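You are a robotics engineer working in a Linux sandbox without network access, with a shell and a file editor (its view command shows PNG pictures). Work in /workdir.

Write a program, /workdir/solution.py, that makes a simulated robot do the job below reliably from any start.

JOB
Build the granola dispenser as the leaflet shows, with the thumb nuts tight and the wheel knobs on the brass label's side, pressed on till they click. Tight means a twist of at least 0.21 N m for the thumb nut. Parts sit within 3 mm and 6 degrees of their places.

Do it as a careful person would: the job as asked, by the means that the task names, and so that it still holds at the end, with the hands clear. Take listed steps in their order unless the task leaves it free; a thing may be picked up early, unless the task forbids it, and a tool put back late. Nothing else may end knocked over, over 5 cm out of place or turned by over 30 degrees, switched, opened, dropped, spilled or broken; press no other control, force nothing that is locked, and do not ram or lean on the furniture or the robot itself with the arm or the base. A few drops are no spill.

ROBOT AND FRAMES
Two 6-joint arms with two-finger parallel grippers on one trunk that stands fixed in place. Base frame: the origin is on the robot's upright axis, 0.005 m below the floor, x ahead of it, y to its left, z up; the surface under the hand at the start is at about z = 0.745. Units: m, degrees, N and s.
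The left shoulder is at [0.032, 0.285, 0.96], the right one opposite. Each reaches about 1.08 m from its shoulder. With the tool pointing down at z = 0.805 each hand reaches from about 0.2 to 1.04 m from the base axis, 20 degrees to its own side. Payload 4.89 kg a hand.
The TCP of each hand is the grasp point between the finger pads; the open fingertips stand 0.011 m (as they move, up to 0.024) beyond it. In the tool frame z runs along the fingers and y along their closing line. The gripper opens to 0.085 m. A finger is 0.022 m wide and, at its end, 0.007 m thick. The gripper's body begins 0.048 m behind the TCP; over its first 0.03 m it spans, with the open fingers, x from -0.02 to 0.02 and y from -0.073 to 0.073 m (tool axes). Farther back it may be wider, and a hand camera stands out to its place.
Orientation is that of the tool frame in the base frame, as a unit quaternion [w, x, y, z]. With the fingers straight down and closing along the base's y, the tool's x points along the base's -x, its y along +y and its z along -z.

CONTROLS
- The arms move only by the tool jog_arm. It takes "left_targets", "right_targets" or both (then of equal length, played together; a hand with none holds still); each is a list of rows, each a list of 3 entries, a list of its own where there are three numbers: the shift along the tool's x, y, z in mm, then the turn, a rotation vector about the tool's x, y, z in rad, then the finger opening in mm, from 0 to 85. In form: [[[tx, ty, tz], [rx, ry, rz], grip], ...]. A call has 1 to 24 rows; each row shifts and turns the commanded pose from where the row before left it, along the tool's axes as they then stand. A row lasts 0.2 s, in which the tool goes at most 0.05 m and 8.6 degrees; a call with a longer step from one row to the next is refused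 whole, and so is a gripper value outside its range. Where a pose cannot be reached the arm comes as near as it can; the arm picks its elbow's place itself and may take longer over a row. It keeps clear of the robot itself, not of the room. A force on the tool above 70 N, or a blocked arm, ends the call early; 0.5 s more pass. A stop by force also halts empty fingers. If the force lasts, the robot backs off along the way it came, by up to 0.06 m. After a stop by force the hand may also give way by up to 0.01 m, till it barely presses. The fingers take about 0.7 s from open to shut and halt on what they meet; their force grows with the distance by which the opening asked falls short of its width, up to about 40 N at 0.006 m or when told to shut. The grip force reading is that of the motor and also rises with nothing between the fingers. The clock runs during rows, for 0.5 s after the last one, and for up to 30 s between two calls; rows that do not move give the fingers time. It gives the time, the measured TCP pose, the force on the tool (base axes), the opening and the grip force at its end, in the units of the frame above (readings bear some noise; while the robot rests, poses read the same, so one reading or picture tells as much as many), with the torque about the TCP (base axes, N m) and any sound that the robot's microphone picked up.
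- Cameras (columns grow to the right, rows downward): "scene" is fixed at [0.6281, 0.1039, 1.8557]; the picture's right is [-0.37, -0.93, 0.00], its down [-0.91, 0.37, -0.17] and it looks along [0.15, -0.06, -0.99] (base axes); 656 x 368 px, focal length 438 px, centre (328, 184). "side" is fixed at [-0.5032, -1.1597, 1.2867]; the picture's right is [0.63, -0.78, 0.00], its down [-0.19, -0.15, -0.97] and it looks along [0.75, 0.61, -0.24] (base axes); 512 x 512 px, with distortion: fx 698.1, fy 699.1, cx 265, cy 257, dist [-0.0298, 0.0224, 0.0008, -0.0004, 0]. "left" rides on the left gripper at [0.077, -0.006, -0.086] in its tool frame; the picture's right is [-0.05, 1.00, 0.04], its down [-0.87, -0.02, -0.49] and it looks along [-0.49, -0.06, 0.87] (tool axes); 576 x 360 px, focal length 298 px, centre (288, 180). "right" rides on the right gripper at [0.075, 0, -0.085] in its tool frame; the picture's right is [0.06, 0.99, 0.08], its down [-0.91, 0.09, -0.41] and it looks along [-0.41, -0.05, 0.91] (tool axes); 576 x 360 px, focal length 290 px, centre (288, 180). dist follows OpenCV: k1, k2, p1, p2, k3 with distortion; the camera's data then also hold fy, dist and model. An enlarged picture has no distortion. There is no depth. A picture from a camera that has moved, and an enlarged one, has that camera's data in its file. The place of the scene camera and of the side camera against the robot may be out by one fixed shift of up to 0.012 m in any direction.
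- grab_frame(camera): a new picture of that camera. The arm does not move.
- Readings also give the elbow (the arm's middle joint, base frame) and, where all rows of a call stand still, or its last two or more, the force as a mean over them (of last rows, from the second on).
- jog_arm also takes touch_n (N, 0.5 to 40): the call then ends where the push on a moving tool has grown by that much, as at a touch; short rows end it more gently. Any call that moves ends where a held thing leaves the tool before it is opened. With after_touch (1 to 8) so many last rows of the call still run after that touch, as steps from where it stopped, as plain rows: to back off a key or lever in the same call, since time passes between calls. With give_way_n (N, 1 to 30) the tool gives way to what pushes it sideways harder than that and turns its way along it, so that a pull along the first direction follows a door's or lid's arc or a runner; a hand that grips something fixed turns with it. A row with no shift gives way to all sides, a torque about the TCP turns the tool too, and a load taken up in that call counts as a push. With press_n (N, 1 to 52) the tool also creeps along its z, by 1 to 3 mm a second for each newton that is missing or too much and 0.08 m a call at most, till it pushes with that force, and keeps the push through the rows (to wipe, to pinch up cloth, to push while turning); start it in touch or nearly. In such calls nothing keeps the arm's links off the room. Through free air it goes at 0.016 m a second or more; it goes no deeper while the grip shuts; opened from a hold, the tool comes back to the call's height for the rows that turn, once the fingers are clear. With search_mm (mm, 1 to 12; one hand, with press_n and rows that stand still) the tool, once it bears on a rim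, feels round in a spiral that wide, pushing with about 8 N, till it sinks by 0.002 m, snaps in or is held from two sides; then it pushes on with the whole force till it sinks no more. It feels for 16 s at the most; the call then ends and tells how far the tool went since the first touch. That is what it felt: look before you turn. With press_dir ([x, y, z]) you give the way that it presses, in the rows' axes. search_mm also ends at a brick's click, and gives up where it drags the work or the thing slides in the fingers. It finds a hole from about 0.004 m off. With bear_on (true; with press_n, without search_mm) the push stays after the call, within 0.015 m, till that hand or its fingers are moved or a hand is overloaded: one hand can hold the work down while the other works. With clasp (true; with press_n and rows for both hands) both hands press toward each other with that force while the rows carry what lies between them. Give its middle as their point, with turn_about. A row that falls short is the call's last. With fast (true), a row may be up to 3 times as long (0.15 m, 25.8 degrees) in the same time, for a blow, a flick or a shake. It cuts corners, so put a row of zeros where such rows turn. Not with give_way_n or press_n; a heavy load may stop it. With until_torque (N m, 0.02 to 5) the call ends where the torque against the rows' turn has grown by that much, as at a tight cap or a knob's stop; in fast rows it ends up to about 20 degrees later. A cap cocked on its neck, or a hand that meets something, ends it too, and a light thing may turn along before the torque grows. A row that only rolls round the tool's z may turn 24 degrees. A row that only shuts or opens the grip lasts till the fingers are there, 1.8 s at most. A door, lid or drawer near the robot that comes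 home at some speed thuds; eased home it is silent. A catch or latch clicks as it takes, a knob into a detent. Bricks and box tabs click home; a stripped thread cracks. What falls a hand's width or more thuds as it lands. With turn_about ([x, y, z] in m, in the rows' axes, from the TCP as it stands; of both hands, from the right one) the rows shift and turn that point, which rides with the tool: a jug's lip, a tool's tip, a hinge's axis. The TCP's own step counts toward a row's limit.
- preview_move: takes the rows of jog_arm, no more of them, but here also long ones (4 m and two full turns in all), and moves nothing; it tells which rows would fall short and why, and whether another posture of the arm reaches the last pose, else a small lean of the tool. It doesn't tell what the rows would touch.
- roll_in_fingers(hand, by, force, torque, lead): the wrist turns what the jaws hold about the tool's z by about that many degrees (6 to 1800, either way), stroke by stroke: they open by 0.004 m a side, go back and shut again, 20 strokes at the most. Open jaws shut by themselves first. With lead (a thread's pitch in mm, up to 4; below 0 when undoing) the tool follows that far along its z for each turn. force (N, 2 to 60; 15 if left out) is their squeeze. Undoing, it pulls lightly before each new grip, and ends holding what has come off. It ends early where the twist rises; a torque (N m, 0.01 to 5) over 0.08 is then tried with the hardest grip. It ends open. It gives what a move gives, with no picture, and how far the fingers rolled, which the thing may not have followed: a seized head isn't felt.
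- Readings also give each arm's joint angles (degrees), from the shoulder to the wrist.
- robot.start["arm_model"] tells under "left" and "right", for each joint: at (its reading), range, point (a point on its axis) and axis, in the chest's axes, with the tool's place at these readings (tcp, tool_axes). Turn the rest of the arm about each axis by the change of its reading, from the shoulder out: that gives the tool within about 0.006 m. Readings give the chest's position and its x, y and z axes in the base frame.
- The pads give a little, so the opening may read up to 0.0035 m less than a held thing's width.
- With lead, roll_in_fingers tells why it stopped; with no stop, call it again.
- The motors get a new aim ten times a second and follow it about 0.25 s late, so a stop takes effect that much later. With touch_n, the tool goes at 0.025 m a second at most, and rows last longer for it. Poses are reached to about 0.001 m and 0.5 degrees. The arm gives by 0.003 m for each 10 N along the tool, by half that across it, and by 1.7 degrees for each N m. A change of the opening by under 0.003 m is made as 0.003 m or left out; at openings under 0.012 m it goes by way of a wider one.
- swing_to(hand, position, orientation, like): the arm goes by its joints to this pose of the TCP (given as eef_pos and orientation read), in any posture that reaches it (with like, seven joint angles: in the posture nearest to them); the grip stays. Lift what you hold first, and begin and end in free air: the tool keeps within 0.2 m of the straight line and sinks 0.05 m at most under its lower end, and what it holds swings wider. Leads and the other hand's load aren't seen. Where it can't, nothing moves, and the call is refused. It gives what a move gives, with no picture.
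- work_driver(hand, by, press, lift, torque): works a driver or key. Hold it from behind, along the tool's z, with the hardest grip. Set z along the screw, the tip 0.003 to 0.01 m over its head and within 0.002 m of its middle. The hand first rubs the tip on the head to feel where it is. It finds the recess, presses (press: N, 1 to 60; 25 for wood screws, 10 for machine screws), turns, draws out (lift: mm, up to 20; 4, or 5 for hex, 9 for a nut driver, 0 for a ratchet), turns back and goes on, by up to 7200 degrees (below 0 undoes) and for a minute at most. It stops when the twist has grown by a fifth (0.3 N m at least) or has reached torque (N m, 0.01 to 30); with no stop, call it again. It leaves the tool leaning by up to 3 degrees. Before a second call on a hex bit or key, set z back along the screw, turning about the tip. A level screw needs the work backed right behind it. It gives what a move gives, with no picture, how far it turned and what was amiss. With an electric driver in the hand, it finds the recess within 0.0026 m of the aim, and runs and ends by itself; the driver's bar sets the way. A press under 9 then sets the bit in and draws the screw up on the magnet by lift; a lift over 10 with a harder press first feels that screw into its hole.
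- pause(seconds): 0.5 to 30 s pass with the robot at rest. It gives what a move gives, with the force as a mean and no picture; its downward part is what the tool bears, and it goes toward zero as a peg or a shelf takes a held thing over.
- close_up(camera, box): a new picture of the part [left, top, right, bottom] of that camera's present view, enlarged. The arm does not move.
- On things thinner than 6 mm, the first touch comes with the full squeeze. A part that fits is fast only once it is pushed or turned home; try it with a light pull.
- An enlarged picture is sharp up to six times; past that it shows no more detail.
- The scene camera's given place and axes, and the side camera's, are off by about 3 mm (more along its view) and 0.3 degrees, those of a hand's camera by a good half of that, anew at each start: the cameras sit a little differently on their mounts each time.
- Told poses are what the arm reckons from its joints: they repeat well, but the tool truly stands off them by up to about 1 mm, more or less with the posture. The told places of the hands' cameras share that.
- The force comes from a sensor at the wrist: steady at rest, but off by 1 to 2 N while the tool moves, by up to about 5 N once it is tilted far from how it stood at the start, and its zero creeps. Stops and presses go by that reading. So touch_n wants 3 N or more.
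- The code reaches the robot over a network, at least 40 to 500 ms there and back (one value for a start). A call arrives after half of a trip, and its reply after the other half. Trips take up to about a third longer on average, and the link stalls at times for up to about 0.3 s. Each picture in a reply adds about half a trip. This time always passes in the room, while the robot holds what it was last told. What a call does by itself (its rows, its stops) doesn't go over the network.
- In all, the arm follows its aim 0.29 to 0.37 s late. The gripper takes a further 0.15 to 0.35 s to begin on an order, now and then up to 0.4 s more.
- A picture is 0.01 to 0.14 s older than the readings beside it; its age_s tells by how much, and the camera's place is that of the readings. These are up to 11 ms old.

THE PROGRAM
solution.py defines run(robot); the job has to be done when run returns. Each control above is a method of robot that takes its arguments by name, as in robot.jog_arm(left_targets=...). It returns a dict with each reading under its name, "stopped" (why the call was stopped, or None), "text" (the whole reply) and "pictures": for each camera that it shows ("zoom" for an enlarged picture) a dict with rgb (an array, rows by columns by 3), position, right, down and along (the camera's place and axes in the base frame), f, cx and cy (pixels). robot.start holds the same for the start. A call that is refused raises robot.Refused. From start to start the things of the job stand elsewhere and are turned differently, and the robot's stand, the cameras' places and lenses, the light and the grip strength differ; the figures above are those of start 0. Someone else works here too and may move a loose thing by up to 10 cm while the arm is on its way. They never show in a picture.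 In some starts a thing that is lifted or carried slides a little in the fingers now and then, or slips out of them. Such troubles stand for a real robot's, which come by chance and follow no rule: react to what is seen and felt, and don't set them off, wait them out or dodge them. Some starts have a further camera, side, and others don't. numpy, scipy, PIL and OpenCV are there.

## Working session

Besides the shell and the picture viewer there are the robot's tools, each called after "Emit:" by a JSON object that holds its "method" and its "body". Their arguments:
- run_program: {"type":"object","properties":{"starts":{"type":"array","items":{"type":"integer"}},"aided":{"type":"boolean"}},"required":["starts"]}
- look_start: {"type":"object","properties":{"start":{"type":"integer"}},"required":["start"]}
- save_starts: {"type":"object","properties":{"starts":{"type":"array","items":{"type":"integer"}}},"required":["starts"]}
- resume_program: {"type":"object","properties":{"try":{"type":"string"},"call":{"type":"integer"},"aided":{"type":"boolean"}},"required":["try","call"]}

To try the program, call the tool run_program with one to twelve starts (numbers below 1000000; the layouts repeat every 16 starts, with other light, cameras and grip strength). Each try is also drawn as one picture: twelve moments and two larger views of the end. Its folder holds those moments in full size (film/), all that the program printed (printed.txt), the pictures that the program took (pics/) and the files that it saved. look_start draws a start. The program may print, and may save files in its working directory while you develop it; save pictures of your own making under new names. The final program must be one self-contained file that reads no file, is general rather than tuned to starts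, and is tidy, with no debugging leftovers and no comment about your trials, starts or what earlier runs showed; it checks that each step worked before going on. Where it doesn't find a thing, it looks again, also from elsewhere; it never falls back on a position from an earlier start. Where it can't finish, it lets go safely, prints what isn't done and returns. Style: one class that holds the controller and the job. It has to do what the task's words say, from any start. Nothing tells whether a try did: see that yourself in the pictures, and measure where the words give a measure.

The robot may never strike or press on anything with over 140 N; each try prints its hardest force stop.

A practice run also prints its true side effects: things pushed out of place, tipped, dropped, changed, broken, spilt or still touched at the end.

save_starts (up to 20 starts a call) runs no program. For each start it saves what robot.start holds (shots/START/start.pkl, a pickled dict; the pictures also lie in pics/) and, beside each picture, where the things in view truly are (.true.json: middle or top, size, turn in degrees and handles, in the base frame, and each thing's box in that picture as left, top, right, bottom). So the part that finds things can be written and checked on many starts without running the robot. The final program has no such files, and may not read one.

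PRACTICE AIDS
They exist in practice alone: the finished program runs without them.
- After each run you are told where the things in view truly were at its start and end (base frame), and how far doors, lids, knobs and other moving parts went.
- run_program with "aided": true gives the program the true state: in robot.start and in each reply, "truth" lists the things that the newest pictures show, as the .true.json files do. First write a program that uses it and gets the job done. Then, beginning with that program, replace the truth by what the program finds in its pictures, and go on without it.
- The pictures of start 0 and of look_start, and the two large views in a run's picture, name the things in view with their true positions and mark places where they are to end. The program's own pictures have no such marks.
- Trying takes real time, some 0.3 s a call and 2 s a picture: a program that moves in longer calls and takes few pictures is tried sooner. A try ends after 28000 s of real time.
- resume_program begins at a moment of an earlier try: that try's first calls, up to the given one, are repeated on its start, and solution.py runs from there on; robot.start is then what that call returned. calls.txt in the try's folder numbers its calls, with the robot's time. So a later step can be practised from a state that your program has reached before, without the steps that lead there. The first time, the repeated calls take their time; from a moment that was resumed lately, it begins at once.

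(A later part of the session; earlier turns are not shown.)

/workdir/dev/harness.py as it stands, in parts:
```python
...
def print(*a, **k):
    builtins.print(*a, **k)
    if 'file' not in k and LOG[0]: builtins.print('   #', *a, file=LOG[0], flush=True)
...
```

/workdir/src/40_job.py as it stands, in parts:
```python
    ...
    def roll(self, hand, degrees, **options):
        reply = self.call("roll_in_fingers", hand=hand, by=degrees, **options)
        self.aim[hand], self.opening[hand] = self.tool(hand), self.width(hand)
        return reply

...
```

Emit:
{"method": "resume_program", "body": {"try": "038_start115", "call": 206}}

```text
start 115: the program crashed; ended at 638 s after 2 calls; force stops 0; side effects: gd nut1 is still touched; picture: runs/043_start115/film.png
truly, at the start (base frame, m): granola dispenser base middle [0.941, -0.336, 0.786], turned 0.0 degrees; bridge plate middle [0.721, -0.189, 0.738], turned -100.0 degrees; crumb dish middle [0.742, 0.03, 0.741], turned -24.0 degrees; granola chute middle [0.964, -0.19, 0.771], turned -5.0 degrees; portion wheel middle [0.917, 0.089, 0.752], turned -128.0 degrees; granola hopper middle [0.919, -0.087, 0.792], turned -159.0 degrees; hopper lid middle [0.907, 0.225, 0.747], turned -25.0 degrees; crumb dish middle [0.635, -0.518, 0.741], turned -147.0 degrees; granola chute middle [0.586, -0.637, 0.771], turned 87.0 degrees; portion wheel middle [0.72, -0.617, 0.752], turned -72.0 degrees; granola hopper middle [0.935, -0.629, 0.792], turned -68.0 degrees; hopper lid middle [0.785, -0.508, 0.747], turned 18.0 degrees; thumb nut middle [0.818, 0.024, 0.741], turned -55.0 degrees; wheel knob middle [0.727, -0.675, 0.745], turned -124.0 degrees; thumb nut middle [0.934, -0.762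, 0.741], turned 49.0 degrees; wheel knob middle [0.825, -0.058, 0.745], turned -71.0 degrees
truly, at the end (base frame, m): granola dispenser base middle [0.796, -0.338, 0.786], turned 0.0 degrees; bridge plate middle [0.795, -0.338, 0.822], turned -180.0 degrees; crumb dish middle [0.846, -0.337, 0.757], turned 0.0 degrees; granola chute middle [0.964, -0.19, 0.771], turned -5.0 degrees; portion wheel middle [0.917, 0.089, 0.752], turned -128.0 degrees; granola hopper middle [0.919, -0.087, 0.792], turned -159.0 degrees; hopper lid middle [0.907, 0.225, 0.747], turned -25.0 degrees; crumb dish middle [0.744, -0.338, 0.757], turned -180.0 degrees; granola chute middle [0.586, -0.637, 0.771], turned 87.0 degrees; portion wheel middle [0.72, -0.617, 0.752], turned -72.0 degrees; granola hopper middle [0.935, -0.629, 0.792], turned -68.0 degrees; hopper lid middle [0.785, -0.508, 0.747], turned 18.0 degrees; thumb nut middle [0.921, -0.337, 0.834], turned 99.0 degrees; wheel knob middle [0.727, -0.675, 0.745], turned -124.0 degrees; thumb nut middle [0.671, -0.338, 0.846], turned 77.0 degrees; wheel knob middle [0.825, -0.058, 0.745], turned -71.0 degrees
time_s: 637.4
right_eef_pos: [0.6711, -0.3387, 0.8636]
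right_orientation: [-0.005, 0.001, 1.0, 0.001]
right_ft_force: [-1.0, 1.3, 0.0]
right_moment: [0.12, -0.04, 0.0]
right_gripper_width: 0.0288
right_grasp_force: 43.6
right_joint angles: [-5.0, 26.4, 0.0, 100.2, 126.1, 90.0, -4.9]
right_elbow: [0.249, -0.4291, 1.341]
right joints allow a turn about the tool's z of: [180.0, -170.0]
stopped in row 5 (right hand): the force on the tool changed by as much as was asked; the commanded pose now lies on the row's line, as far along as the tool got
probe only
```

```bash
cd /workdir && for r in runs/037_* runs/033_*; do echo -n "${r#runs/}: "; grep -B0 -h "# thread\|# rolled" $r/log.txt | awk '/rolled/{printf " R%s", $4; seen=1} /thread/{ if (n<9) printf " | t%s/%s z%s", $3,$4,$7; n++}' | cut -c1-170; echo; done | grep -v '^$'; grep -h "roll_in" runs/037_start103/log.txt | cut -c1-330
```

```text
037_start103:  | t0/0 z7.8 R1050 R1950 R2512 | t0/0 z8.7 R1050 R1950 R2512 | t0/0 z0.1 | t0/0 z0.2
037_start104:  | t0/0 z6.2 R1050 R1794 | t0/0 z6.0 R1050 R1794 | t0/0 z8.5 | t1.3/90 z-0.7 | t0/0 z-0.9
037_start105:  | t0/0 z12.6 | t1.3/90 z8.1 R1060 R1960 R2441 | t0/0 z8.7 R1050 R1950 R2431 | t0/0 z9.4 | t1.3/90 z-0.2 | t0/0 z-0.3
037_start106:  | t0/0 z6.1 R1050 R1950 R1977 | t0/0 z7.5 R1060 R1960 R1967 | t0/0 z0.9 | t0/0 z9.7 | t1.3/90 z0.0
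037_start107:  | t0/0 z12.4 | t1.3/90 z12.9 | t1.3/270 z12.8 | t1.3/30 z12.3 | t1.3/210 z12.9 | t1.3/150 z13.0 | t1.3/330 z6.3 R1050 R1853 | t0/0 z6.1 R1050 R1848 | t0/0 z0.5
037_start108:  | t0/0 z6.4 R1050 R1950 R2029 | t0/0 z6.4 R1050 R1950 R2028 | t0/0 z0.4 | t0/0 z-0.6
037_start109:  | t0/0 z7.7 R1050 R1950 R2410 | t0/0 z7.9 R1060 R1960 R2420 | t0/0 z-0.4 | t0/0 z-0.9
037_start110:  | t0/0 z12.3 | t1.3/90 z13.0 | t1.3/270 z8.8 R1050 R1950 R2540 | t0/0 z12.2 | t1.3/90 z12.6 | t1.3/270 z8.5 R1050 R1950 R2540 | t0/0 z-0.8 | t0/0 z0.6
037_start111:  | t0/0 z7.4 R1050 R1950 R2383 | t0/0 z8.4 R1060 R1960 R2393 | t0/0 z-0.8 | t0/0 z-1.7
037_start112:  | t0/0 z7.9 R1050 R1950 R2381 | t0/0 z7.7 R1050 R1950 R2381 | t0/0 z10.3 | t1.3/90 z-0.0 | t0/0 z0.3
037_start113:  | t0/0 z9.1 R1050 R1950 R2585 | t0/0 z12.9 | t1.3/90 z9.2 R1040 R1940 R2585 | t0/0 z0.4 | t0/0 z-0.5
037_start114:  | t0/0 z5.9 R1060 R1903 | t0/0 z6.4 R1050 R1893 | t0/0 z0.1 | t0/0 z9.8 | t1.3/90 z-0.0
033_start100:  | t0/0 z12.0 | t1.3/90 z7.1 R1050 R1950 R2311 | t0/0 z8.0 R1050 R1950 R2311 | t0/0 z0.2 | t0/0 z0.3
033_start101:  | t0/0 z9.7 R1050 R1950 R2311 | t0/0 z8.1 R1040 R1940 R2175 | t0/0 z9.5 | t1.3/90 z-0.1 | t0/0 z0.4
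033_start102:  | t0/0 z6.7 R1040 R1885 | t0/0 z11.7 | t1.3/90 z6.3 R1050 R1895 | t0/0 z-1.2 | t0/0 z-0.4
033_start91:  | t0/0 z6.4 R1050 R1842 | t0/0 z6.9 R1050 R1842 | t0/0 z0.0 | t0/0 z-0.9
033_start92:  | t0/0 z7.0 R1050 R1950 R2029 | t0/0 z6.3 R1050 R1950 R2029 | t0/0 z8.5 | t1.3/90 z-0.6 | t0/0 z8.8 | t1.3/90 z-0.7
033_start93:  | t0/0 z11.2 | t1.3/90 z12.2 | t1.3/270 z7.8 R1050 R1950 R2411 | t0/0 z8.0 R1050 R1950 R2436 | t0/0 z-0.1 | t0/0 z-0.2
033_start94:  | t0/0 z9.1 R1050 R1950 R2539 | t0/0 z10.1 R1050 R1950 R2699 | t0/0 z-0.1 | t0/0 z0.0
033_start95:  | t0/0 z12.4 | t1.3/90 z13.2 | t1.3/270 z8.3 R1050 R1950 R2385 | t0/0 z8.5 R1060 R1950 R2385 | t0/0 z-0.2 | t0/0 z10.5 | t1.3/90 z-0.0
033_start96:  | t0/0 z7.6 R1050 R1950 R2382 | t0/0 z12.5 | t1.3/90 z12.7 | t1.3/270 z8.3 R1050 R1950 R2382 | t0/0 z-0.4 | t0/0 z-0.0
033_start97:  | t0/0 z12.9 | t1.3/90 z8.8 R1050 R1950 R2563 | t0/0 z8.9 R1050 R1950 R2588 | t0/0 z10.3 | t1.3/90 z0.9 | t0/0 z-0.1
033_start98:  | t0/0 z6.0 R1060 R1905 | t0/0 z12.5 | t1.3/90 z12.5 | t1.3/270 z12.3 | t1.3/30 z12.2 | t1.3/210 z5.9 R1050 R1895 | t0/0 z0.0 | t0/0 z0.3
033_start99:  | t0/0 z10.7 | t1.3/90 z12.9 | t1.3/270 z12.8 | t1.3/30 z7.9 R1060 R1960 R2321 | t0/0 z8.2 R1040 R1940 R2322 | t0/0 z-0.6 | t0/0 z9.1 | t1.3/90 z-0.4
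117 roll_in_fingers {'hand': 'left', 'by': 1800, 'lead': 1.25, 'torque': 0.33} 275.2 l [0.8413, 0.0322, 0.8691] F[-0.1, -0.1, 0.9] M[-0.01, 0.01, 0.0] w0.042 g0.0 fingers rolled: 1050.0 | strokes: 7
118 roll_in_fingers {'hand': 'left', 'by': 1800, 'lead': 1.25, 'torque': 0.33} 341.7 l [0.8407, 0.0321, 0.8666] F[-0.2, -0.2, 0.5] M[0.02, -0.04, -0.01] w0.042 g0.0 fingers rolled: 900.0 | strokes: 6
119 roll_in_fingers {'hand': 'left', 'by': 1800, 'lead': 1.25, 'torque': 0.33} 400.8 l [0.8406, 0.0323, 0.8656] F[0.5, -0.3, 0.4] M[0.06, 0.06, -0.01] w0.042 g0.0 fingers rolled: 562.0 | strokes: 6 | stopped: the twist at the wrist rose to the torque asked for
138 roll_in_fingers {'hand': 'left', 'by': 1800, 'lead': 1.25, 'torque': 0.33} 493.7 l [0.7951, 0.2695, 0.8684] F[0.1, -1.1, 0.8] M[0.15, 0.01, -0.02] w0.0424 g0.0 fingers rolled: 1050.0 | strokes: 7
139 roll_in_fingers {'hand': 'left', 'by': 1800, 'lead': 1.25, 'torque': 0.33} 559.1 l [0.7948, 0.2692, 0.8664] F[0.0, -0.6, 0.9] M[0.05, -0.01, -0.01] w0.0424 g0.1 fingers rolled: 900.0 | strokes: 6
140 roll_in_fingers {'hand': 'left', 'by': 1800, 'lead': 1.25, 'torque': 0.33} 618.2 l [0.7954, 0.2691, 0.8661] F[-0.2, -0.2, 0.4] M[0.0, -0.02, 0.0] w0.0428 g0.0 fingers rolled: 562.0 | strokes: 6 | stopped: the twist at the wrist rose to the torque asked for
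```

```bash
cd /workdir && ls runs/038_start115/pics | grep png | sed -n 75,125p | tr '\n' ' '; ls runs/043_start115/pics; sed -n 188,212p runs/038_start115/calls.txt | tr '\n' ';'
```

```text
1082_zoom.png 1089_zoom.png 1091_zoom.png 1093_zoom.png 1095_zoom.png 1097_zoom.png 109_zoom.png 1100_zoom.png 1106_zoom.png 1108_zoom.png 1110_zoom.png 1115_left.png 1116_zoom.png 1117_zoom.png 1118_zoom.png 1119_zoom.png 1123_zoom.png 1125_zoom.png 1127_zoom.png 112_right.png 1130_zoom.png 1132_zoom.png 1134_zoom.png 1137_zoom.png 1139_zoom.png 1141_zoom.png 1146_right.png 1147_zoom.png 1148_zoom.png 1149_zoom.png 1150_zoom.png 1153_zoom.png 1156_zoom.png 1158_zoom.png 1160_zoom.png 1163_zoom.png 1165_zoom.png 1167_zoom.png 1170_scene.png 1171_zoom.png 1172_zoom.png 1173_zoom.png 1174_zoom.png 1175_zoom.png 1176_zoom.png 1177_zoom.png 1178_zoom.png 117_right.png 1181_zoom.png 1183_zoom.png 1185_zoom.png 244_right.json
244_right.png
245_scene.json
245_scene.png
188 599.3 s jog_arm;189 605.6 s jog_arm;190 608.9 s jog_arm;191 610.6 s jog_arm;192 613.0 s jog_arm;193 616.1 s jog_arm;194 616.3 s close_up;195 617.8 s jog_arm;196 620.9 s jog_arm;197 621.0 s close_up;198 623.0 s jog_arm;199 625.6 s jog_arm;200 627.0 s jog_arm;201 627.2 s close_up;202 627.7 s close_up;203 632.6 s jog_arm;204 634.2 s jog_arm;205 635.7 s jog_arm;206 637.4 s jog_arm;207 659.4 s roll_in_fingers;208 661.7 s roll_in_fingers;209 663.5 s jog_arm;210 668.4 s jog_arm;211 669.8 s jog_arm;212 670.0 s grab_frame;
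```

```bash
cd /workdir && cat > solution.py <<'E'
import numpy as np
def run(robot):
    p0 = np.array(robot.start["right_eef_pos"]); cur = p0.copy()
    def go(goal, step, still=0, **k):
        nonlocal cur
        d = (goal - cur) * 1000 * [-1, 1, -1]
        n = int(np.linalg.norm(d) / step) + 1
        r = robot.jog_arm(right_targets=[[(d / n).tolist(), [0, 0, 0], 0]] * n + [[[0, 0, 0], [0, 0, 0], 0]] * still, **k)
        cur = np.array(r["right_eef_pos"]); return r
    for dx, dy in [(0, 0)] + [(a, 0) for a in (-2.5, -1.3, -.7, .7, 1.3, 2.5)] + [(0, a) for a in (-2.5, -1.3, -.7, .7, 1.3, 2.5)] + [(-.7, .7), (0, 0)]:
        go(cur + [0, 0, .004], 6)
        r0 = go(p0 + [dx / 1000, dy / 1000, .007], 15, 2)
        r = go(cur - [0, 0, .024], 2.5, touch_n=4)
        print(dx, dy, ((cur - p0) * 1000).round(1), (np.array(r["right_ft_force"]) - r0["right_ft_force"]).round(1), r["right_gripper_width"], bool(r["stopped"]))
    raise SystemExit("probe only")
E
```

```text
(no output)
```

Emit:
{"method": "resume_program", "body": {"try": "038_start115", "call": 206}}

```text
start 115: the program crashed; ended at 698 s after 45 calls; force stops 0; side effects: gd nut1 is still touched; picture: runs/044_start115/film.png
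truly, at the start (base frame, m): granola dispenser base middle [0.941, -0.336, 0.786], turned 0.0 degrees; bridge plate middle [0.721, -0.189, 0.738], turned -100.0 degrees; crumb dish middle [0.742, 0.03, 0.741], turned -24.0 degrees; granola chute middle [0.964, -0.19, 0.771], turned -5.0 degrees; portion wheel middle [0.917, 0.089, 0.752], turned -128.0 degrees; granola hopper middle [0.919, -0.087, 0.792], turned -159.0 degrees; hopper lid middle [0.907, 0.225, 0.747], turned -25.0 degrees; crumb dish middle [0.635, -0.518, 0.741], turned -147.0 degrees; granola chute middle [0.586, -0.637, 0.771], turned 87.0 degrees; portion wheel middle [0.72, -0.617, 0.752], turned -72.0 degrees; granola hopper middle [0.935, -0.629, 0.792], turned -68.0 degrees; hopper lid middle [0.785, -0.508, 0.747], turned 18.0 degrees; thumb nut middle [0.818, 0.024, 0.741], turned -55.0 degrees; wheel knob middle [0.727, -0.675, 0.745], turned -124.0 degrees; thumb nut middle [0.934, -0.762, 0.741], turned 49.0 degrees; wheel knob middle [0.825, -0.058, 0.745], turned -71.0 degrees
truly, at the end (base frame, m): granola dispenser base middle [0.795, -0.338, 0.786], turned 0.0 degrees; bridge plate middle [0.794, -0.338, 0.822], turned -180.0 degrees; crumb dish middle [0.845, -0.337, 0.757], turned 1.0 degrees; granola chute middle [0.964, -0.19, 0.771], turned -5.0 degrees; portion wheel middle [0.917, 0.089, 0.752], turned -128.0 degrees; granola hopper middle [0.919, -0.087, 0.792], turned -159.0 degrees; hopper lid middle [0.907, 0.225, 0.747], turned -25.0 degrees; crumb dish middle [0.744, -0.338, 0.757], turned -180.0 degrees; granola chute middle [0.586, -0.637, 0.771], turned 87.0 degrees; portion wheel middle [0.72, -0.617, 0.752], turned -72.0 degrees; granola hopper middle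 [0.935, -0.629, 0.792], turned -68.0 degrees; hopper lid middle [0.785, -0.508, 0.747], turned 18.0 degrees; thumb nut middle [0.92, -0.337, 0.834], turned 99.0 degrees; wheel knob middle [0.727, -0.675, 0.745], turned -124.0 degrees; thumb nut middle [0.67, -0.338, 0.846], turned 76.0 degrees; wheel knob middle [0.825, -0.058, 0.745], turned -71.0 degrees
0 0 [-0.6  0.5 -1.7] [0.  0.7 1.2] 0.0288 True
-2.5 0 [-2.5  0.   3.2] [ 0.  -0.2  0.7] 0.0288 True
-1.3 0 [-0.9 -0.5 -1.5] [ 0.5 -0.1  1.1] 0.0288 True
-0.7 0 [-1.   0.5  1.9] [0.3 0.1 0.2] 0.0288 True
0.7 0 [ 1.2 -0.3  3.5] [ 0.3 -0.2  1.5] 0.0288 True
1.3 0 [ 1.3 -0.2  3.3] [0.2 0.  1.2] 0.0288 True
2.5 0 [2.3 0.1 3.2] [0.2 0.2 1.4] 0.0288 True
0 -2.5 [ 0.5 -2.2  3.3] [-0.4 -0.2  1.6] 0.0288 True
0 -1.3 [ 0.3 -1.6  3. ] [ 0.7 -0.1  1.5] 0.0288 True
0 -0.7 [-0.5 -0.1  1.5] [-1.4 -0.7  0.7] 0.0288 True
0 0.7 [0.3 0.6 3.2] [0.9 0.1 1.2] 0.0288 True
0 1.3 [0.2 1.1 3. ] [ 0.2 -0.4  1.3] 0.0288 True
0 2.5 [-0.1  2.   3. ] [0.4 0.4 1.7] 0.0288 True
-0.7 0.7 [-0.5  0.8  2. ] [-1.7 -1.2  0.1] 0.0288 True
0 0 [-0.3 -0.4  2.1] [ 0.4 -0.5  0.5] 0.0288 True
probe only
```

```bash
cd /workdir && cat > solution.py <<'E'
import numpy as np
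def run(robot):
    def show(tag, r):
        t = robot.grab_frame(camera="right").get("truth") or []
        print(tag, r["right_eef_pos"], r["right_ft_force"], r["right_moment"], r["right_gripper_width"], r["stopped"], [l for l in r["text"].splitlines() if "heard" in l], [(x["centre"], x.get("yaw")) for x in t if "nut" in x["name"]])
    Z = [0, 0, 0]
    for i in range(4):
        show("turn", robot.jog_arm(right_targets=[[[0, 0, 0.035], [0, 0, np.radians(10)], 0]] * 4))
    show("open", robot.jog_arm(right_targets=[[Z, Z, 37]] * 2))
    show("wait", robot.pause(seconds=1))
    raise SystemExit("probe only")
E
```

```text
(no output)
```

Emit:
{"method": "resume_program", "body": {"try": "038_start115", "call": 206, "aided": true}}

```text
start 115: the program crashed; ended at 649 s after 12 calls; force stops 0; side effects: none; picture: runs/045_start115/film.png
truly, at the start (base frame, m): granola dispenser base middle [0.941, -0.336, 0.786], turned 0.0 degrees; bridge plate middle [0.721, -0.189, 0.738], turned -100.0 degrees; crumb dish middle [0.742, 0.03, 0.741], turned -24.0 degrees; granola chute middle [0.964, -0.19, 0.771], turned -5.0 degrees; portion wheel middle [0.917, 0.089, 0.752], turned -128.0 degrees; granola hopper middle [0.919, -0.087, 0.792], turned -159.0 degrees; hopper lid middle [0.907, 0.225, 0.747], turned -25.0 degrees; crumb dish middle [0.635, -0.518, 0.741], turned -147.0 degrees; granola chute middle [0.586, -0.637, 0.771], turned 87.0 degrees; portion wheel middle [0.72, -0.617, 0.752], turned -72.0 degrees; granola hopper middle [0.935, -0.629, 0.792], turned -68.0 degrees; hopper lid middle [0.785, -0.508, 0.747], turned 18.0 degrees; thumb nut middle [0.818, 0.024, 0.741], turned -55.0 degrees; wheel knob middle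 [0.727, -0.675, 0.745], turned -124.0 degrees; thumb nut middle [0.934, -0.762, 0.741], turned 49.0 degrees; wheel knob middle [0.825, -0.058, 0.745], turned -71.0 degrees
truly, at the end (base frame, m): granola dispenser base middle [0.796, -0.338, 0.786], turned 0.0 degrees; bridge plate middle [0.795, -0.338, 0.822], turned -180.0 degrees; crumb dish middle [0.846, -0.337, 0.757], turned 0.0 degrees; granola chute middle [0.964, -0.19, 0.771], turned -5.0 degrees; portion wheel middle [0.917, 0.089, 0.752], turned -128.0 degrees; granola hopper middle [0.919, -0.087, 0.792], turned -159.0 degrees; hopper lid middle [0.907, 0.225, 0.747], turned -25.0 degrees; crumb dish middle [0.744, -0.338, 0.757], turned -180.0 degrees; granola chute middle [0.586, -0.637, 0.771], turned 87.0 degrees; portion wheel middle [0.72, -0.617, 0.752], turned -72.0 degrees; granola hopper middle [0.935, -0.629, 0.792], turned -68.0 degrees; hopper lid middle [0.785, -0.508, 0.747], turned 18.0 degrees; thumb nut middle [0.921, -0.337, 0.834], turned 99.0 degrees; wheel knob middle [0.727, -0.675, 0.745], turned -124.0 degrees; thumb nut middle [0.676, -0.343, 0.84], turned -110.0 degrees; wheel knob middle [0.825, -0.058, 0.745], turned -71.0 degrees
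turn [0.6717, -0.339, 0.8663] [-0.5, -0.1, 0.0] [-0.02, -0.02, 0.0] 0.0288 None [] [([0.921, -0.337, 0.834], 99.0), ([0.671, -0.337, 0.847], 38.0)]
turn [0.6717, -0.339, 0.8664] [-0.6, 0.2, 0.3] [-0.01, -0.02, 0.0] 0.0288 None [] [([0.921, -0.337, 0.834], 99.0), ([0.672, -0.337, 0.847], -3.0)]
turn [0.671, -0.3388, 0.8664] [-0.4, -0.5, 0.2] [0.06, 0.05, 0.0] 0.0288 None [] [([0.921, -0.337, 0.834], 99.0), ([0.671, -0.338, 0.846], -42.0)]
turn [0.6712, -0.3389, 0.8668] [-0.1, 0.2, 0.2] [-0.03, 0.03, 0.0] 0.0288 None [] [([0.921, -0.337, 0.834], 99.0), ([0.672, -0.338, 0.847], -82.0)]
open [0.6713, -0.3391, 0.8658] [0.1, -0.7, 0.2] [0.03, 0.02, 0.01] 0.0372 None [] [([0.921, -0.337, 0.834], 99.0), ([0.676, -0.342, 0.842], -104.0)]
wait [0.6713, -0.339, 0.8658] [0.0, -0.1, 0.2] [0.01, 0.01, 0.01] 0.0367 None [] [([0.921, -0.337, 0.834], 99.0), ([0.676, -0.343, 0.84], -110.0)]
probe only
```

```bash
cd /workdir && cat > solution.py <<'E'
def run(robot):
    print("\n".join(l for l in robot.start["text"].splitlines() if l.startswith(("time", "right_eef", "right_grip", "heard", "stop"))))
    for _ in range(3):
        r = robot.pause(seconds=0.5); print(r["time_s"], r["right_eef_pos"], r["right_ft_force"])
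    raise SystemExit("probe only")
E
```

```text
(no output)
```

Emit:
{"method": "resume_program", "body": {"try": "038_start115", "call": 206}}

```text
start 115: the program crashed; ended at 641 s after 3 calls; force stops 0; side effects: gd nut1 is still touched; picture: runs/046_start115/film.png
truly, at the start (base frame, m): granola dispenser base middle [0.941, -0.336, 0.786], turned 0.0 degrees; bridge plate middle [0.721, -0.189, 0.738], turned -100.0 degrees; crumb dish middle [0.742, 0.03, 0.741], turned -24.0 degrees; granola chute middle [0.964, -0.19, 0.771], turned -5.0 degrees; portion wheel middle [0.917, 0.089, 0.752], turned -128.0 degrees; granola hopper middle [0.919, -0.087, 0.792], turned -159.0 degrees; hopper lid middle [0.907, 0.225, 0.747], turned -25.0 degrees; crumb dish middle [0.635, -0.518, 0.741], turned -147.0 degrees; granola chute middle [0.586, -0.637, 0.771], turned 87.0 degrees; portion wheel middle [0.72, -0.617, 0.752], turned -72.0 degrees; granola hopper middle [0.935, -0.629, 0.792], turned -68.0 degrees; hopper lid middle [0.785, -0.508, 0.747], turned 18.0 degrees; thumb nut middle [0.818, 0.024, 0.741], turned -55.0 degrees; wheel knob middle [0.727, -0.675, 0.745], turned -124.0 degrees; thumb nut middle [0.934, -0.762, 0.741], turned 49.0 degrees; wheel knob middle [0.825, -0.058, 0.745], turned -71.0 degrees
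truly, at the end (base frame, m): granola dispenser base middle [0.796, -0.338, 0.786], turned 0.0 degrees; bridge plate middle [0.795, -0.338, 0.822], turned -180.0 degrees; crumb dish middle [0.846, -0.337, 0.757], turned 0.0 degrees; granola chute middle [0.964, -0.19, 0.771], turned -5.0 degrees; portion wheel middle [0.917, 0.089, 0.752], turned -128.0 degrees; granola hopper middle [0.919, -0.087, 0.792], turned -159.0 degrees; hopper lid middle [0.907, 0.225, 0.747], turned -25.0 degrees; crumb dish middle [0.744, -0.338, 0.757], turned -180.0 degrees; granola chute middle [0.586, -0.637, 0.771], turned 87.0 degrees; portion wheel middle [0.72, -0.617, 0.752], turned -72.0 degrees; granola hopper middle [0.935, -0.629, 0.792], turned -68.0 degrees; hopper lid middle [0.785, -0.508, 0.747], turned 18.0 degrees; thumb nut middle [0.921, -0.337, 0.834], turned 99.0 degrees; wheel knob middle [0.727, -0.675, 0.745], turned -124.0 degrees; thumb nut middle [0.671, -0.338, 0.846], turned 77.0 degrees; wheel knob middle [0.825, -0.058, 0.745], turned -71.0 degrees
time_s: 637.4
right_eef_pos: [0.6711, -0.3387, 0.8636]
right_gripper_width: 0.0288
stopped in row 5 (right hand): the force on the tool changed by as much as was asked; the commanded pose now lies on the row's line, as far along as the tool got
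638.6 [0.6708, -0.339, 0.8657] [-1.8, 1.7, -0.4]
639.8 [0.6709, -0.339, 0.8657] [-1.8, 1.7, -0.6]
640.9 [0.6709, -0.339, 0.8657] [-1.7, 1.8, -0.6]
probe only
```

Emit:
{"method": "resume_program", "body": {"try": "038_start119", "call": 469}}

```text
start 119: the program crashed; ended at 1253 s after 3 calls; force stops 0; side effects: gd hopper1 on the floor; picture: runs/047_start119/film.png
truly, at the start (base frame, m): granola dispenser base middle [0.817, 0.15, 0.799], turned -79.0 degrees; bridge plate middle [0.654, 0.105, 0.752], turned -69.0 degrees; crumb dish middle [0.616, 0.385, 0.755], turned -31.0 degrees; granola chute middle [0.782, 0.493, 0.784], turned -138.0 degrees; portion wheel middle [0.722, 0.386, 0.766], turned -79.0 degrees; granola hopper middle [0.905, 0.315, 0.804], turned -46.0 degrees; hopper lid middle [0.733, 0.611, 0.76], turned -89.0 degrees; crumb dish middle [0.915, -0.096, 0.755], turned 155.0 degrees; granola chute middle [0.998, -0.163, 0.784], turned 51.0 degrees; portion wheel middle [0.88, -0.242, 0.766], turned -110.0 degrees; granola hopper middle [1.055, 0.011, 0.804], turned -159.0 degrees; hopper lid middle [1.013, 0.197, 0.76], turned -24.0 degrees; thumb nut middle [0.803, 0.383, 0.755], turned 105.0 degrees; wheel knob middle [0.817, -0.26, 0.759], turned 179.0 degrees; thumb nut middle [0.587, 0.46, 0.755], turned -120.0 degrees; wheel knob middle [0.797, -0.084, 0.759], turned 73.0 degrees
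truly, at the end (base frame, m): granola dispenser base middle [0.817, 0.15, 0.799], turned -79.0 degrees; bridge plate middle [0.816, 0.15, 0.833], turned -79.0 degrees; crumb dish middle [0.826, 0.103, 0.77], turned -79.0 degrees; granola chute middle [0.826, 0.102, 0.853], turned -79.0 degrees; portion wheel middle [0.8, 0.197, 0.862], turned -78.0 degrees; granola hopper middle [0.826, 0.103, 0.934], turned -79.0 degrees; hopper lid middle [0.733, 0.611, 0.76], turned -89.0 degrees; crumb dish middle [0.808, 0.199, 0.77], turned 101.0 degrees; granola chute middle [0.808, 0.198, 0.853], turned 101.0 degrees; portion wheel middle [0.818, 0.101, 0.862], turned -79.0 degrees; granola hopper middle [-1.041, -0.498, 0.035], turned -75.0 degrees; hopper lid middle [0.619, 0.32, 0.76], turned 0.0 degrees; thumb nut middle [0.84, 0.032, 0.845], turned 74.0 degrees; wheel knob middle [0.768, 0.19, 0.862], turned 102.0 degrees; thumb nut middle [0.794, 0.269, 0.845], turned -134.0 degrees; wheel knob middle [0.786, 0.095, 0.862], turned -79.0 degrees
time_s: 1249.4
right_eef_pos: [0.2698, -0.7399, 1.1978]
right_gripper_width: 0.0
1250.5 [0.2698, -0.7399, 1.1978] [0.2, -0.7, 0.1]
1251.5 [0.2699, -0.7399, 1.1978] [0.0, -0.9, -0.1]
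1252.6 [0.2699, -0.7399, 1.1978] [0.1, -0.7, 0.3]
probe only
```

```bash
cd /workdir && tail -12 runs/047_start119/calls.txt | tr '\n' ';'; cat > solution.py <<'E'
def run(robot):
    print("\n".join(l for l in robot.start["text"].splitlines() if l.startswith(("time", "right_eef", "right_grip", "right_ft", "heard", "stop"))))
    for _ in range(3):
        for c in ("right", "scene"):
            t = robot.grab_frame(camera=c).get("truth") or []
            print([x["centre"] for x in t if x["name"] == "granola hopper"])
        r = robot.pause(seconds=0.5); print(r["time_s"], r["right_eef_pos"], r["right_ft_force"], r["right_gripper_width"], [l for l in r["text"].splitlines() if "heard" in l])
    raise SystemExit("probe only")
E
```

```text
461 1222.7 s jog_arm;462 1225.6 s jog_arm;463 1225.7 s close_up;464 1228.5 s jog_arm;465 1234.3 s jog_arm;466 1239.1 s jog_arm;467 1244.6 s jog_arm;468 1248.1 s jog_arm;469 1249.4 s jog_arm;470 1250.5 s pause;471 1251.5 s pause;472 1252.6 s pause;
```

Emit:
{"method": "resume_program", "body": {"try": "047_start119", "call": 466, "aided": true}}

```text
start 119: the program crashed; ended at 1251 s after 9 calls; force stops 0; side effects: gd hopper1 is still touched; picture: runs/048_start119/film.png
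truly, at the start (base frame, m): granola dispenser base middle [0.817, 0.15, 0.799], turned -79.0 degrees; bridge plate middle [0.654, 0.105, 0.752], turned -69.0 degrees; crumb dish middle [0.616, 0.385, 0.755], turned -31.0 degrees; granola chute middle [0.782, 0.493, 0.784], turned -138.0 degrees; portion wheel middle [0.722, 0.386, 0.766], turned -79.0 degrees; granola hopper middle [0.905, 0.315, 0.804], turned -46.0 degrees; hopper lid middle [0.733, 0.611, 0.76], turned -89.0 degrees; crumb dish middle [0.915, -0.096, 0.755], turned 155.0 degrees; granola chute middle [0.998, -0.163, 0.784], turned 51.0 degrees; portion wheel middle [0.88, -0.242, 0.766], turned -110.0 degrees; granola hopper middle [1.055, 0.011, 0.804], turned -159.0 degrees; hopper lid middle [1.013, 0.197, 0.76], turned -24.0 degrees; thumb nut middle [0.803, 0.383, 0.755], turned 105.0 degrees; wheel knob middle [0.817, -0.26, 0.759], turned 179.0 degrees; thumb nut middle [0.587, 0.46, 0.755], turned -120.0 degrees; wheel knob middle [0.797, -0.084, 0.759], turned 73.0 degrees
truly, at the end (base frame, m): granola dispenser base middle [0.817, 0.15, 0.799], turned -79.0 degrees; bridge plate middle [0.816, 0.15, 0.833], turned -79.0 degrees; crumb dish middle [0.826, 0.103, 0.77], turned -79.0 degrees; granola chute middle [0.826, 0.102, 0.853], turned -79.0 degrees; portion wheel middle [0.8, 0.197, 0.862], turned -78.0 degrees; granola hopper middle [0.826, 0.103, 0.934], turned -79.0 degrees; hopper lid middle [0.733, 0.611, 0.76], turned -89.0 degrees; crumb dish middle [0.808, 0.199, 0.77], turned 101.0 degrees; granola chute middle [0.808, 0.198, 0.853], turned 101.0 degrees; portion wheel middle [0.818, 0.101, 0.862], turned -79.0 degrees; granola hopper middle [0.641, 0.179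, 0.83], turned -160.0 degrees; hopper lid middle [0.619, 0.32, 0.76], turned 0.0 degrees; thumb nut middle [0.84, 0.032, 0.845], turned 74.0 degrees; wheel knob middle [0.768, 0.19, 0.862], turned 102.0 degrees; thumb nut middle [0.794, 0.269, 0.845], turned -134.0 degrees; wheel knob middle [0.786, 0.095, 0.862], turned -79.0 degrees
time_s: 1246.6
right_eef_pos: [0.6118, 0.1688, 0.8765]
right_ft_force: [-1.7, -2.8, -0.8]
right_gripper_width: 0.0557
[[0.826, 0.103, 0.934], [0.641, 0.179, 0.83]]
[[0.826, 0.103, 0.934], [0.641, 0.179, 0.83]]
1247.9 [0.6118, 0.1688, 0.8766] [-1.9, -2.7, -0.4] 0.0557 []
[[0.826, 0.103, 0.934], [0.641, 0.179, 0.83]]
[[0.826, 0.103, 0.934], [0.641, 0.179, 0.83]]
1249.2 [0.6118, 0.1688, 0.8766] [-1.9, -2.5, -0.7] 0.0557 []
[[0.826, 0.103, 0.934], [0.641, 0.179, 0.83]]
[[0.826, 0.103, 0.934], [0.641, 0.179, 0.83]]
1250.5 [0.6118, 0.1688, 0.8766] [-1.6, -2.2, -0.6] 0.0557 []
probe only
```

Emit:
{"method": "resume_program", "body": {"try": "038_start119", "call": 468, "aided": true}}

```text
start 119: the program crashed; ended at 1260 s after 9 calls; force stops 0; side effects: gd hopper1 is still touched; picture: runs/049_start119/film.png
truly, at the start (base frame, m): granola dispenser base middle [0.817, 0.15, 0.799], turned -79.0 degrees; bridge plate middle [0.654, 0.105, 0.752], turned -69.0 degrees; crumb dish middle [0.616, 0.385, 0.755], turned -31.0 degrees; granola chute middle [0.782, 0.493, 0.784], turned -138.0 degrees; portion wheel middle [0.722, 0.386, 0.766], turned -79.0 degrees; granola hopper middle [0.905, 0.315, 0.804], turned -46.0 degrees; hopper lid middle [0.733, 0.611, 0.76], turned -89.0 degrees; crumb dish middle [0.915, -0.096, 0.755], turned 155.0 degrees; granola chute middle [0.998, -0.163, 0.784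], turned 51.0 degrees; portion wheel middle [0.88, -0.242, 0.766], turned -110.0 degrees; granola hopper middle [1.055, 0.011, 0.804], turned -159.0 degrees; hopper lid middle [1.013, 0.197, 0.76], turned -24.0 degrees; thumb nut middle [0.803, 0.383, 0.755], turned 105.0 degrees; wheel knob middle [0.817, -0.26, 0.759], turned 179.0 degrees; thumb nut middle [0.587, 0.46, 0.755], turned -120.0 degrees; wheel knob middle [0.797, -0.084, 0.759], turned 73.0 degrees
truly, at the end (base frame, m): granola dispenser base middle [0.817, 0.15, 0.799], turned -79.0 degrees; bridge plate middle [0.816, 0.15, 0.833], turned -79.0 degrees; crumb dish middle [0.826, 0.103, 0.77], turned -79.0 degrees; granola chute middle [0.826, 0.102, 0.853], turned -79.0 degrees; portion wheel middle [0.8, 0.197, 0.862], turned -78.0 degrees; granola hopper middle [0.826, 0.103, 0.934], turned -79.0 degrees; hopper lid middle [0.733, 0.611, 0.76], turned -89.0 degrees; crumb dish middle [0.808, 0.199, 0.77], turned 101.0 degrees; granola chute middle [0.808, 0.198, 0.853], turned 101.0 degrees; portion wheel middle [0.818, 0.101, 0.862], turned -79.0 degrees; granola hopper middle [0.26, -0.72, 0.971], turned 120.0 degrees; hopper lid middle [0.619, 0.32, 0.76], turned 0.0 degrees; thumb nut middle [0.84, 0.032, 0.845], turned 74.0 degrees; wheel knob middle [0.768, 0.19, 0.862], turned 102.0 degrees; thumb nut middle [0.794, 0.269, 0.845], turned -134.0 degrees; wheel knob middle [0.786, 0.095, 0.862], turned -79.0 degrees
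time_s: 1255.6
right_eef_pos: [0.272, -0.7405, 1.0246]
right_ft_force: [0.0, -0.5, -0.8]
right_gripper_width: 0.0557
[[0.826, 0.103, 0.934], [0.26, -0.72, 0.971]]
[[0.826, 0.103, 0.934], [0.26, -0.72, 0.971]]
1256.9 [0.272, -0.7406, 1.0246] [-0.3, -0.4, -0.8] 0.0557 []
[[0.826, 0.103, 0.934], [0.26, -0.72, 0.971]]
[[0.826, 0.103, 0.934], [0.26, -0.72, 0.971]]
1258.2 [0.272, -0.7406, 1.0246] [-0.4, -0.7, -0.9] 0.0557 []
[[0.826, 0.103, 0.934], [0.26, -0.72, 0.971]]
[[0.826, 0.103, 0.934], [0.26, -0.72, 0.971]]
1259.5 [0.272, -0.7406, 1.0246] [0.1, -0.3, -1.1] 0.0557 []
probe only
```

```bash
cd /workdir && for f in runs/02[6-9]_*/log.txt runs/03[0-7]_*/log.txt; do grep -B3 "hopper slipped" $f | grep "left the tool\|jog_arm" | tail -1 | sed "s|^|${f:5:13} |" | cut -c1-330; grep -A60 "hopper slipped" $f | grep "suspect\|# spot" | head -2; done
```

```text
028_start77/l 354 jog_arm {'left_targets': 16} 1146.7 l [0.8405, 0.3376, 0.9507] F[0.2, -0.4, -0.6] M[0.08, 0.06, 0.01] w0.0 g0.7 stopped in row 8 (left hand): the held thing left the tool; the commanded pose is now the measured one
   # spot hopper 0.0
   # suspect 0.47 [0.78 0.5  0.77]
029_start72/l 425 jog_arm {'left_targets': 12} 1179.7 l [0.7453, 0.0838, 1.0148] F[0.4, -1.5, -0.6] M[0.2, 0.08, -0.03] w0.0151 g2.0 heard: thud | stopped in row 12 (left hand): the held thing left the tool; the commanded pose is now the measured one
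   # spot hopper 0.0
   # suspect 0.57 [0.73 0.24 0.79]
029_start82/l 566 jog_arm {'left_targets': 7} 1494.8 l [0.7518, 0.0525, 0.9682] F[-0.6, -2.1, 0.3] M[0.27, -0.08, -0.01] w0.0019 g1.5 stopped in row 6 (left hand): the held thing left the tool; the commanded pose is now the measured one
   # spot hopper 0.0
   # suspect 0.39 [0.7  0.13 0.77]
029_start87/l 343 jog_arm {'left_targets': 20} 1100.4 l [0.9027, 0.3142, 1.0028] F[-0.5, 1.1, -0.6] M[-0.15, -0.07, 0.0] w0.0 g38.0 stopped in row 8 (left hand): the held thing left the tool; the commanded pose is now the measured one
   # spot hopper 0.0
   # suspect 0.43 [0.74 0.37 0.77]
```

```bash
cd /workdir && ls runs/048_start119/pics | head; python3 dev/mont.py v/m119b.png 2 $(ls runs/048_start119/pics/*right.png | head -1) $(ls runs/049_start119/pics/*right.png | head -1); grep -h "plan cost.*hopper\|move over hopper" runs/02[6-9]_*/log.txt runs/03[0-7]_*/log.txt | grep -o "tilt [-0-9]*" | tr -d '-' | sort | uniq -c; cat src/03_arm.py
```

```text
513_right.json
513_right.png
514_scene.json
514_scene.png
516_right.json
516_right.png
517_scene.json
517_scene.png
519_right.json
519_right.png
     47 tilt 0
     18 tilt 10
     27 tilt 20
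     17 tilt 30
      8 tilt 38
     12 tilt 45
      3 tilt 52
# --------------------------------------------------------------------------------------- arm
# Joint angles are in degrees, from the shoulder to the wrist, without the reading that is always 0.

SHOULDER = {hand: np.array([0.06, 0.42 * SIDE[hand], 0.96]) for hand in HANDS}
UPPER_ARM, FOREARM, WRIST_ASIDE, WRIST_AHEAD, HAND_LENGTH = 0.425, 0.392, 0.134, 0.1, 0.242
JOINT_RANGE = np.array([(-120, 120), (-45, 108), (12, 155), (-60, 268), (25, 155), (-170, 170)])
DOWN = turn("y", 180)
REST = {hand: shift(0.27, 0.74 * SIDE[hand], 1.08) @ turn("z", 60 * SIDE[hand]) @ DOWN for hand in HANDS}
PAD = np.array([(x, 0, -z) for x in range(-11, 12) for z in range(38)]) * MM  # a pad's face, from its tip
APPROACH = 0.08  # the hand comes in along its axis from this far
STANDOFF = 0.025  # a part is brought this near to the mouth of its seat, and then goes straight
EASY_REACH, BEARABLE = 0.87, 0.015  # from the shoulder, with the fingers straight down; and how far past that will do
WIDE_OPEN, SLACK = 0.085, 0.014  # the fingers' widest opening; and how much wider than a part they open


def arm_frames(hand, joints):
    """Frames at the elbow, at the forearm's end, at the wrist's middle and at the TCP."""
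    side = SIDE[hand]
    elbow = shift(*SHOULDER[hand]) @ turn("z", -side * joints[0]) @ turn("y", joints[1]) @ shift(z=UPPER_ARM)
    fore = elbow @ turn("y", joints[2]) @ shift(z=FOREARM) @ turn("y", -joints[3])
    wrist = fore @ shift(WRIST_AHEAD, -side * WRIST_ASIDE) @ turn("x", side * (joints[4] - 90))
    return elbow, fore, wrist, wrist @ turn("z", side * joints[5]) @ shift(z=-HAND_LENGTH) @ DOWN


def in_range(joints):
    return ((joints > JOINT_RANGE[:, 0]) & (joints < JOINT_RANGE[:, 1])).all()


def arm_joints(hand, pose):
    """The joint angles for a tool pose with the elbow up, or None if it is out of reach."""
    side, along = SIDE[hand], pose[:3, 2]
    wrist = pose[:3, 3] - HAND_LENGTH * along - SHOULDER[hand]
    if np.hypot(*wrist[:2]) < 0.25:
        return None
    bearing = np.arctan2(wrist[1], wrist[0]) + side * np.arcsin(WRIST_ASIDE / np.hypot(*wrist[:2]))
    out, across = np.array([np.cos(bearing), np.sin(bearing), 0]), np.array([-np.sin(bearing), np.cos(bearing), 0])
    pitch = np.arctan2(along @ out, -along[2])
    ahead = np.cos(pitch) * out + np.sin(pitch) * UP
    reach, height = wrist @ out - WRIST_AHEAD * np.cos(pitch), wrist[2] - WRIST_AHEAD * np.sin(pitch)
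    bend = (reach ** 2 + height ** 2 - UPPER_ARM ** 2 - FOREARM ** 2) / (2 * UPPER_ARM * FOREARM)
    if abs(bend) > 1:
        return None
    elbow = np.arccos(bend)
    lift = np.arctan2(reach, height) - np.arctan2(FOREARM * np.sin(elbow), UPPER_ARM + FOREARM * bend)
    roll = np.arctan2(-pose[:3, 1] @ ahead, -pose[:3, 0] @ ahead)
    joints = np.degrees([-side * bearing, lift, elbow, lift + elbow + pitch,
                         np.pi / 2 + side * np.arcsin(np.clip(along @ across, -1, 1)), side * roll])
    return joints if in_range(joints) else None


def fingertip(opening):
    """How far the fingertips stand beyond the TCP: they swing forward as they shut."""
    return np.sqrt(0.057 ** 2 - (opening / 2 - 0.006) ** 2) - 0.0328


def finger_balls(opening):
    """Balls (x, y, z, radius in the tool frame) that fill the fingers."""
    tip = fingertip(opening)
    # Each row: distance from the tip, from the pad's face and from the finger's middle plane; radius.
    rows = np.array([(3, 3.5, 8, 3.8), (3, 3.5, 2.5, 3.8), (12, 6.5, 5, 7), (21, 6.5, 5, 7), (31, 6.5, 5, 7),
                     (45, 10, 6, 11), (50, 24, 6, 11), (66, 20, 6, 16)]) * MM
    return np.array([(a * x, b * (opening / 2 + y), tip - back, radius)
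                     for back, y, x, radius in rows for a in (-1, 1) for b in (-1, 1)])


def finger_screen(opening):
    """The fingers as solids in the tool frame, somewhat enlarged, for what they hide from the hand's camera."""
    tip, face = fingertip(opening) / MM, opening / 2 / MM
    return [box(42, 150, -100, -46)] + [solid for side in (-1, 1) for solid in (
        box(25, 17, tip - 40, tip + 1.5, y=side * (face + 7)), box(32, 40, tip - 62, tip - 36, y=side * (face + 15)))]


# Gripper body, camera and wrist, with some room to spare.
HAND_BALLS = MM * np.array([(0, y, -68, 21) for y in (-54, -28, 28, 54)] + [(0, y, -60, 13) for y in (-12, 12)]
                           + [(0, 0, -z, 47) for z in (118, 150, 185)] + [(0, 0, -225, 56), (0, 0, -262, 56)]
                           + [(81, 0, -98, 29), (56, 0, -114, 18), (-43, 0, -99, 28)])


def arm_balls(hand, joints, opening):
    """Balls in the base frame that fill an arm, the fingers first."""
    elbow, fore, _, tool = arm_frames(hand, joints)
    balls = np.concatenate([finger_balls(opening), HAND_BALLS])
    balls[:, :3] = carry(tool, balls[:, :3])
    aside = -SIDE[hand] * WRIST_ASIDE * fore[:3, 1]
    links = [fore[:3, 3] + part * aside for part in (0, 0.5, 1)] + [fore[:3, 3] + aside + 0.05 * fore[:3, 0]]
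    links += list(np.linspace(fore[:3, 3], elbow[:3, 3], 7)[1:])
    return np.concatenate([balls, np.c_[links, np.full(len(links), 0.058)]])
```

View /workdir/v/m119b.png

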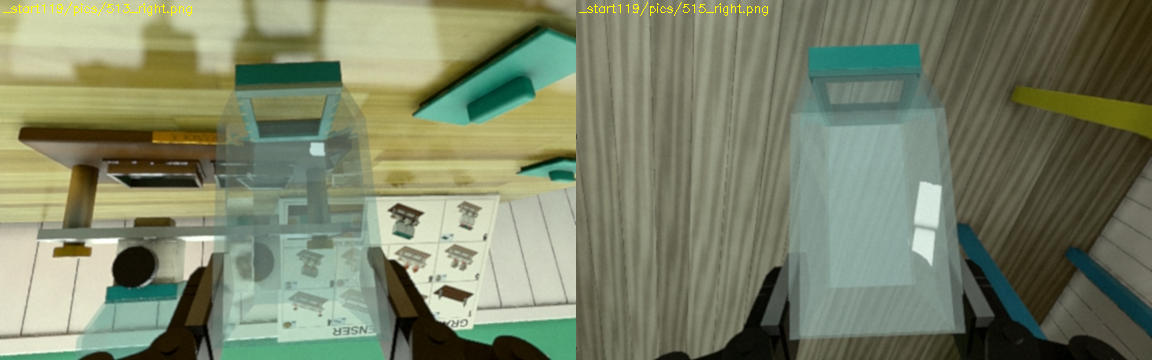

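```bash
cd /workdir && cat > solution.py <<'E'
import numpy as np
from scipy.spatial.transform import Rotation
def run(robot):
    R = Rotation.from_quat(np.roll(robot.start["right_orientation"], -1)).as_matrix()
    Z = [0, 0, 0]
    for i in range(30):
        d = R.T @ [0, 0, (-1) ** (i + 1) * (17 + 0.1 * (i // 2))]
        r = robot.jog_arm(right_targets=[[d.tolist(), Z, 0]] * 14, touch_n=12)
        print(i, r["time_s"], r["right_eef_pos"], r["right_ft_force"], r["right_gripper_width"], r["right_grasp_force"], r["stopped"])
        if r["stopped"]: break
    for _ in range(4):
        for c in ("right", "scene"):
            t = robot.grab_frame(camera=c).get("truth") or []
            print([x["centre"] for x in t if x["name"] == "granola hopper"])
    raise SystemExit("probe only")
E
```

```text
(no output)
```

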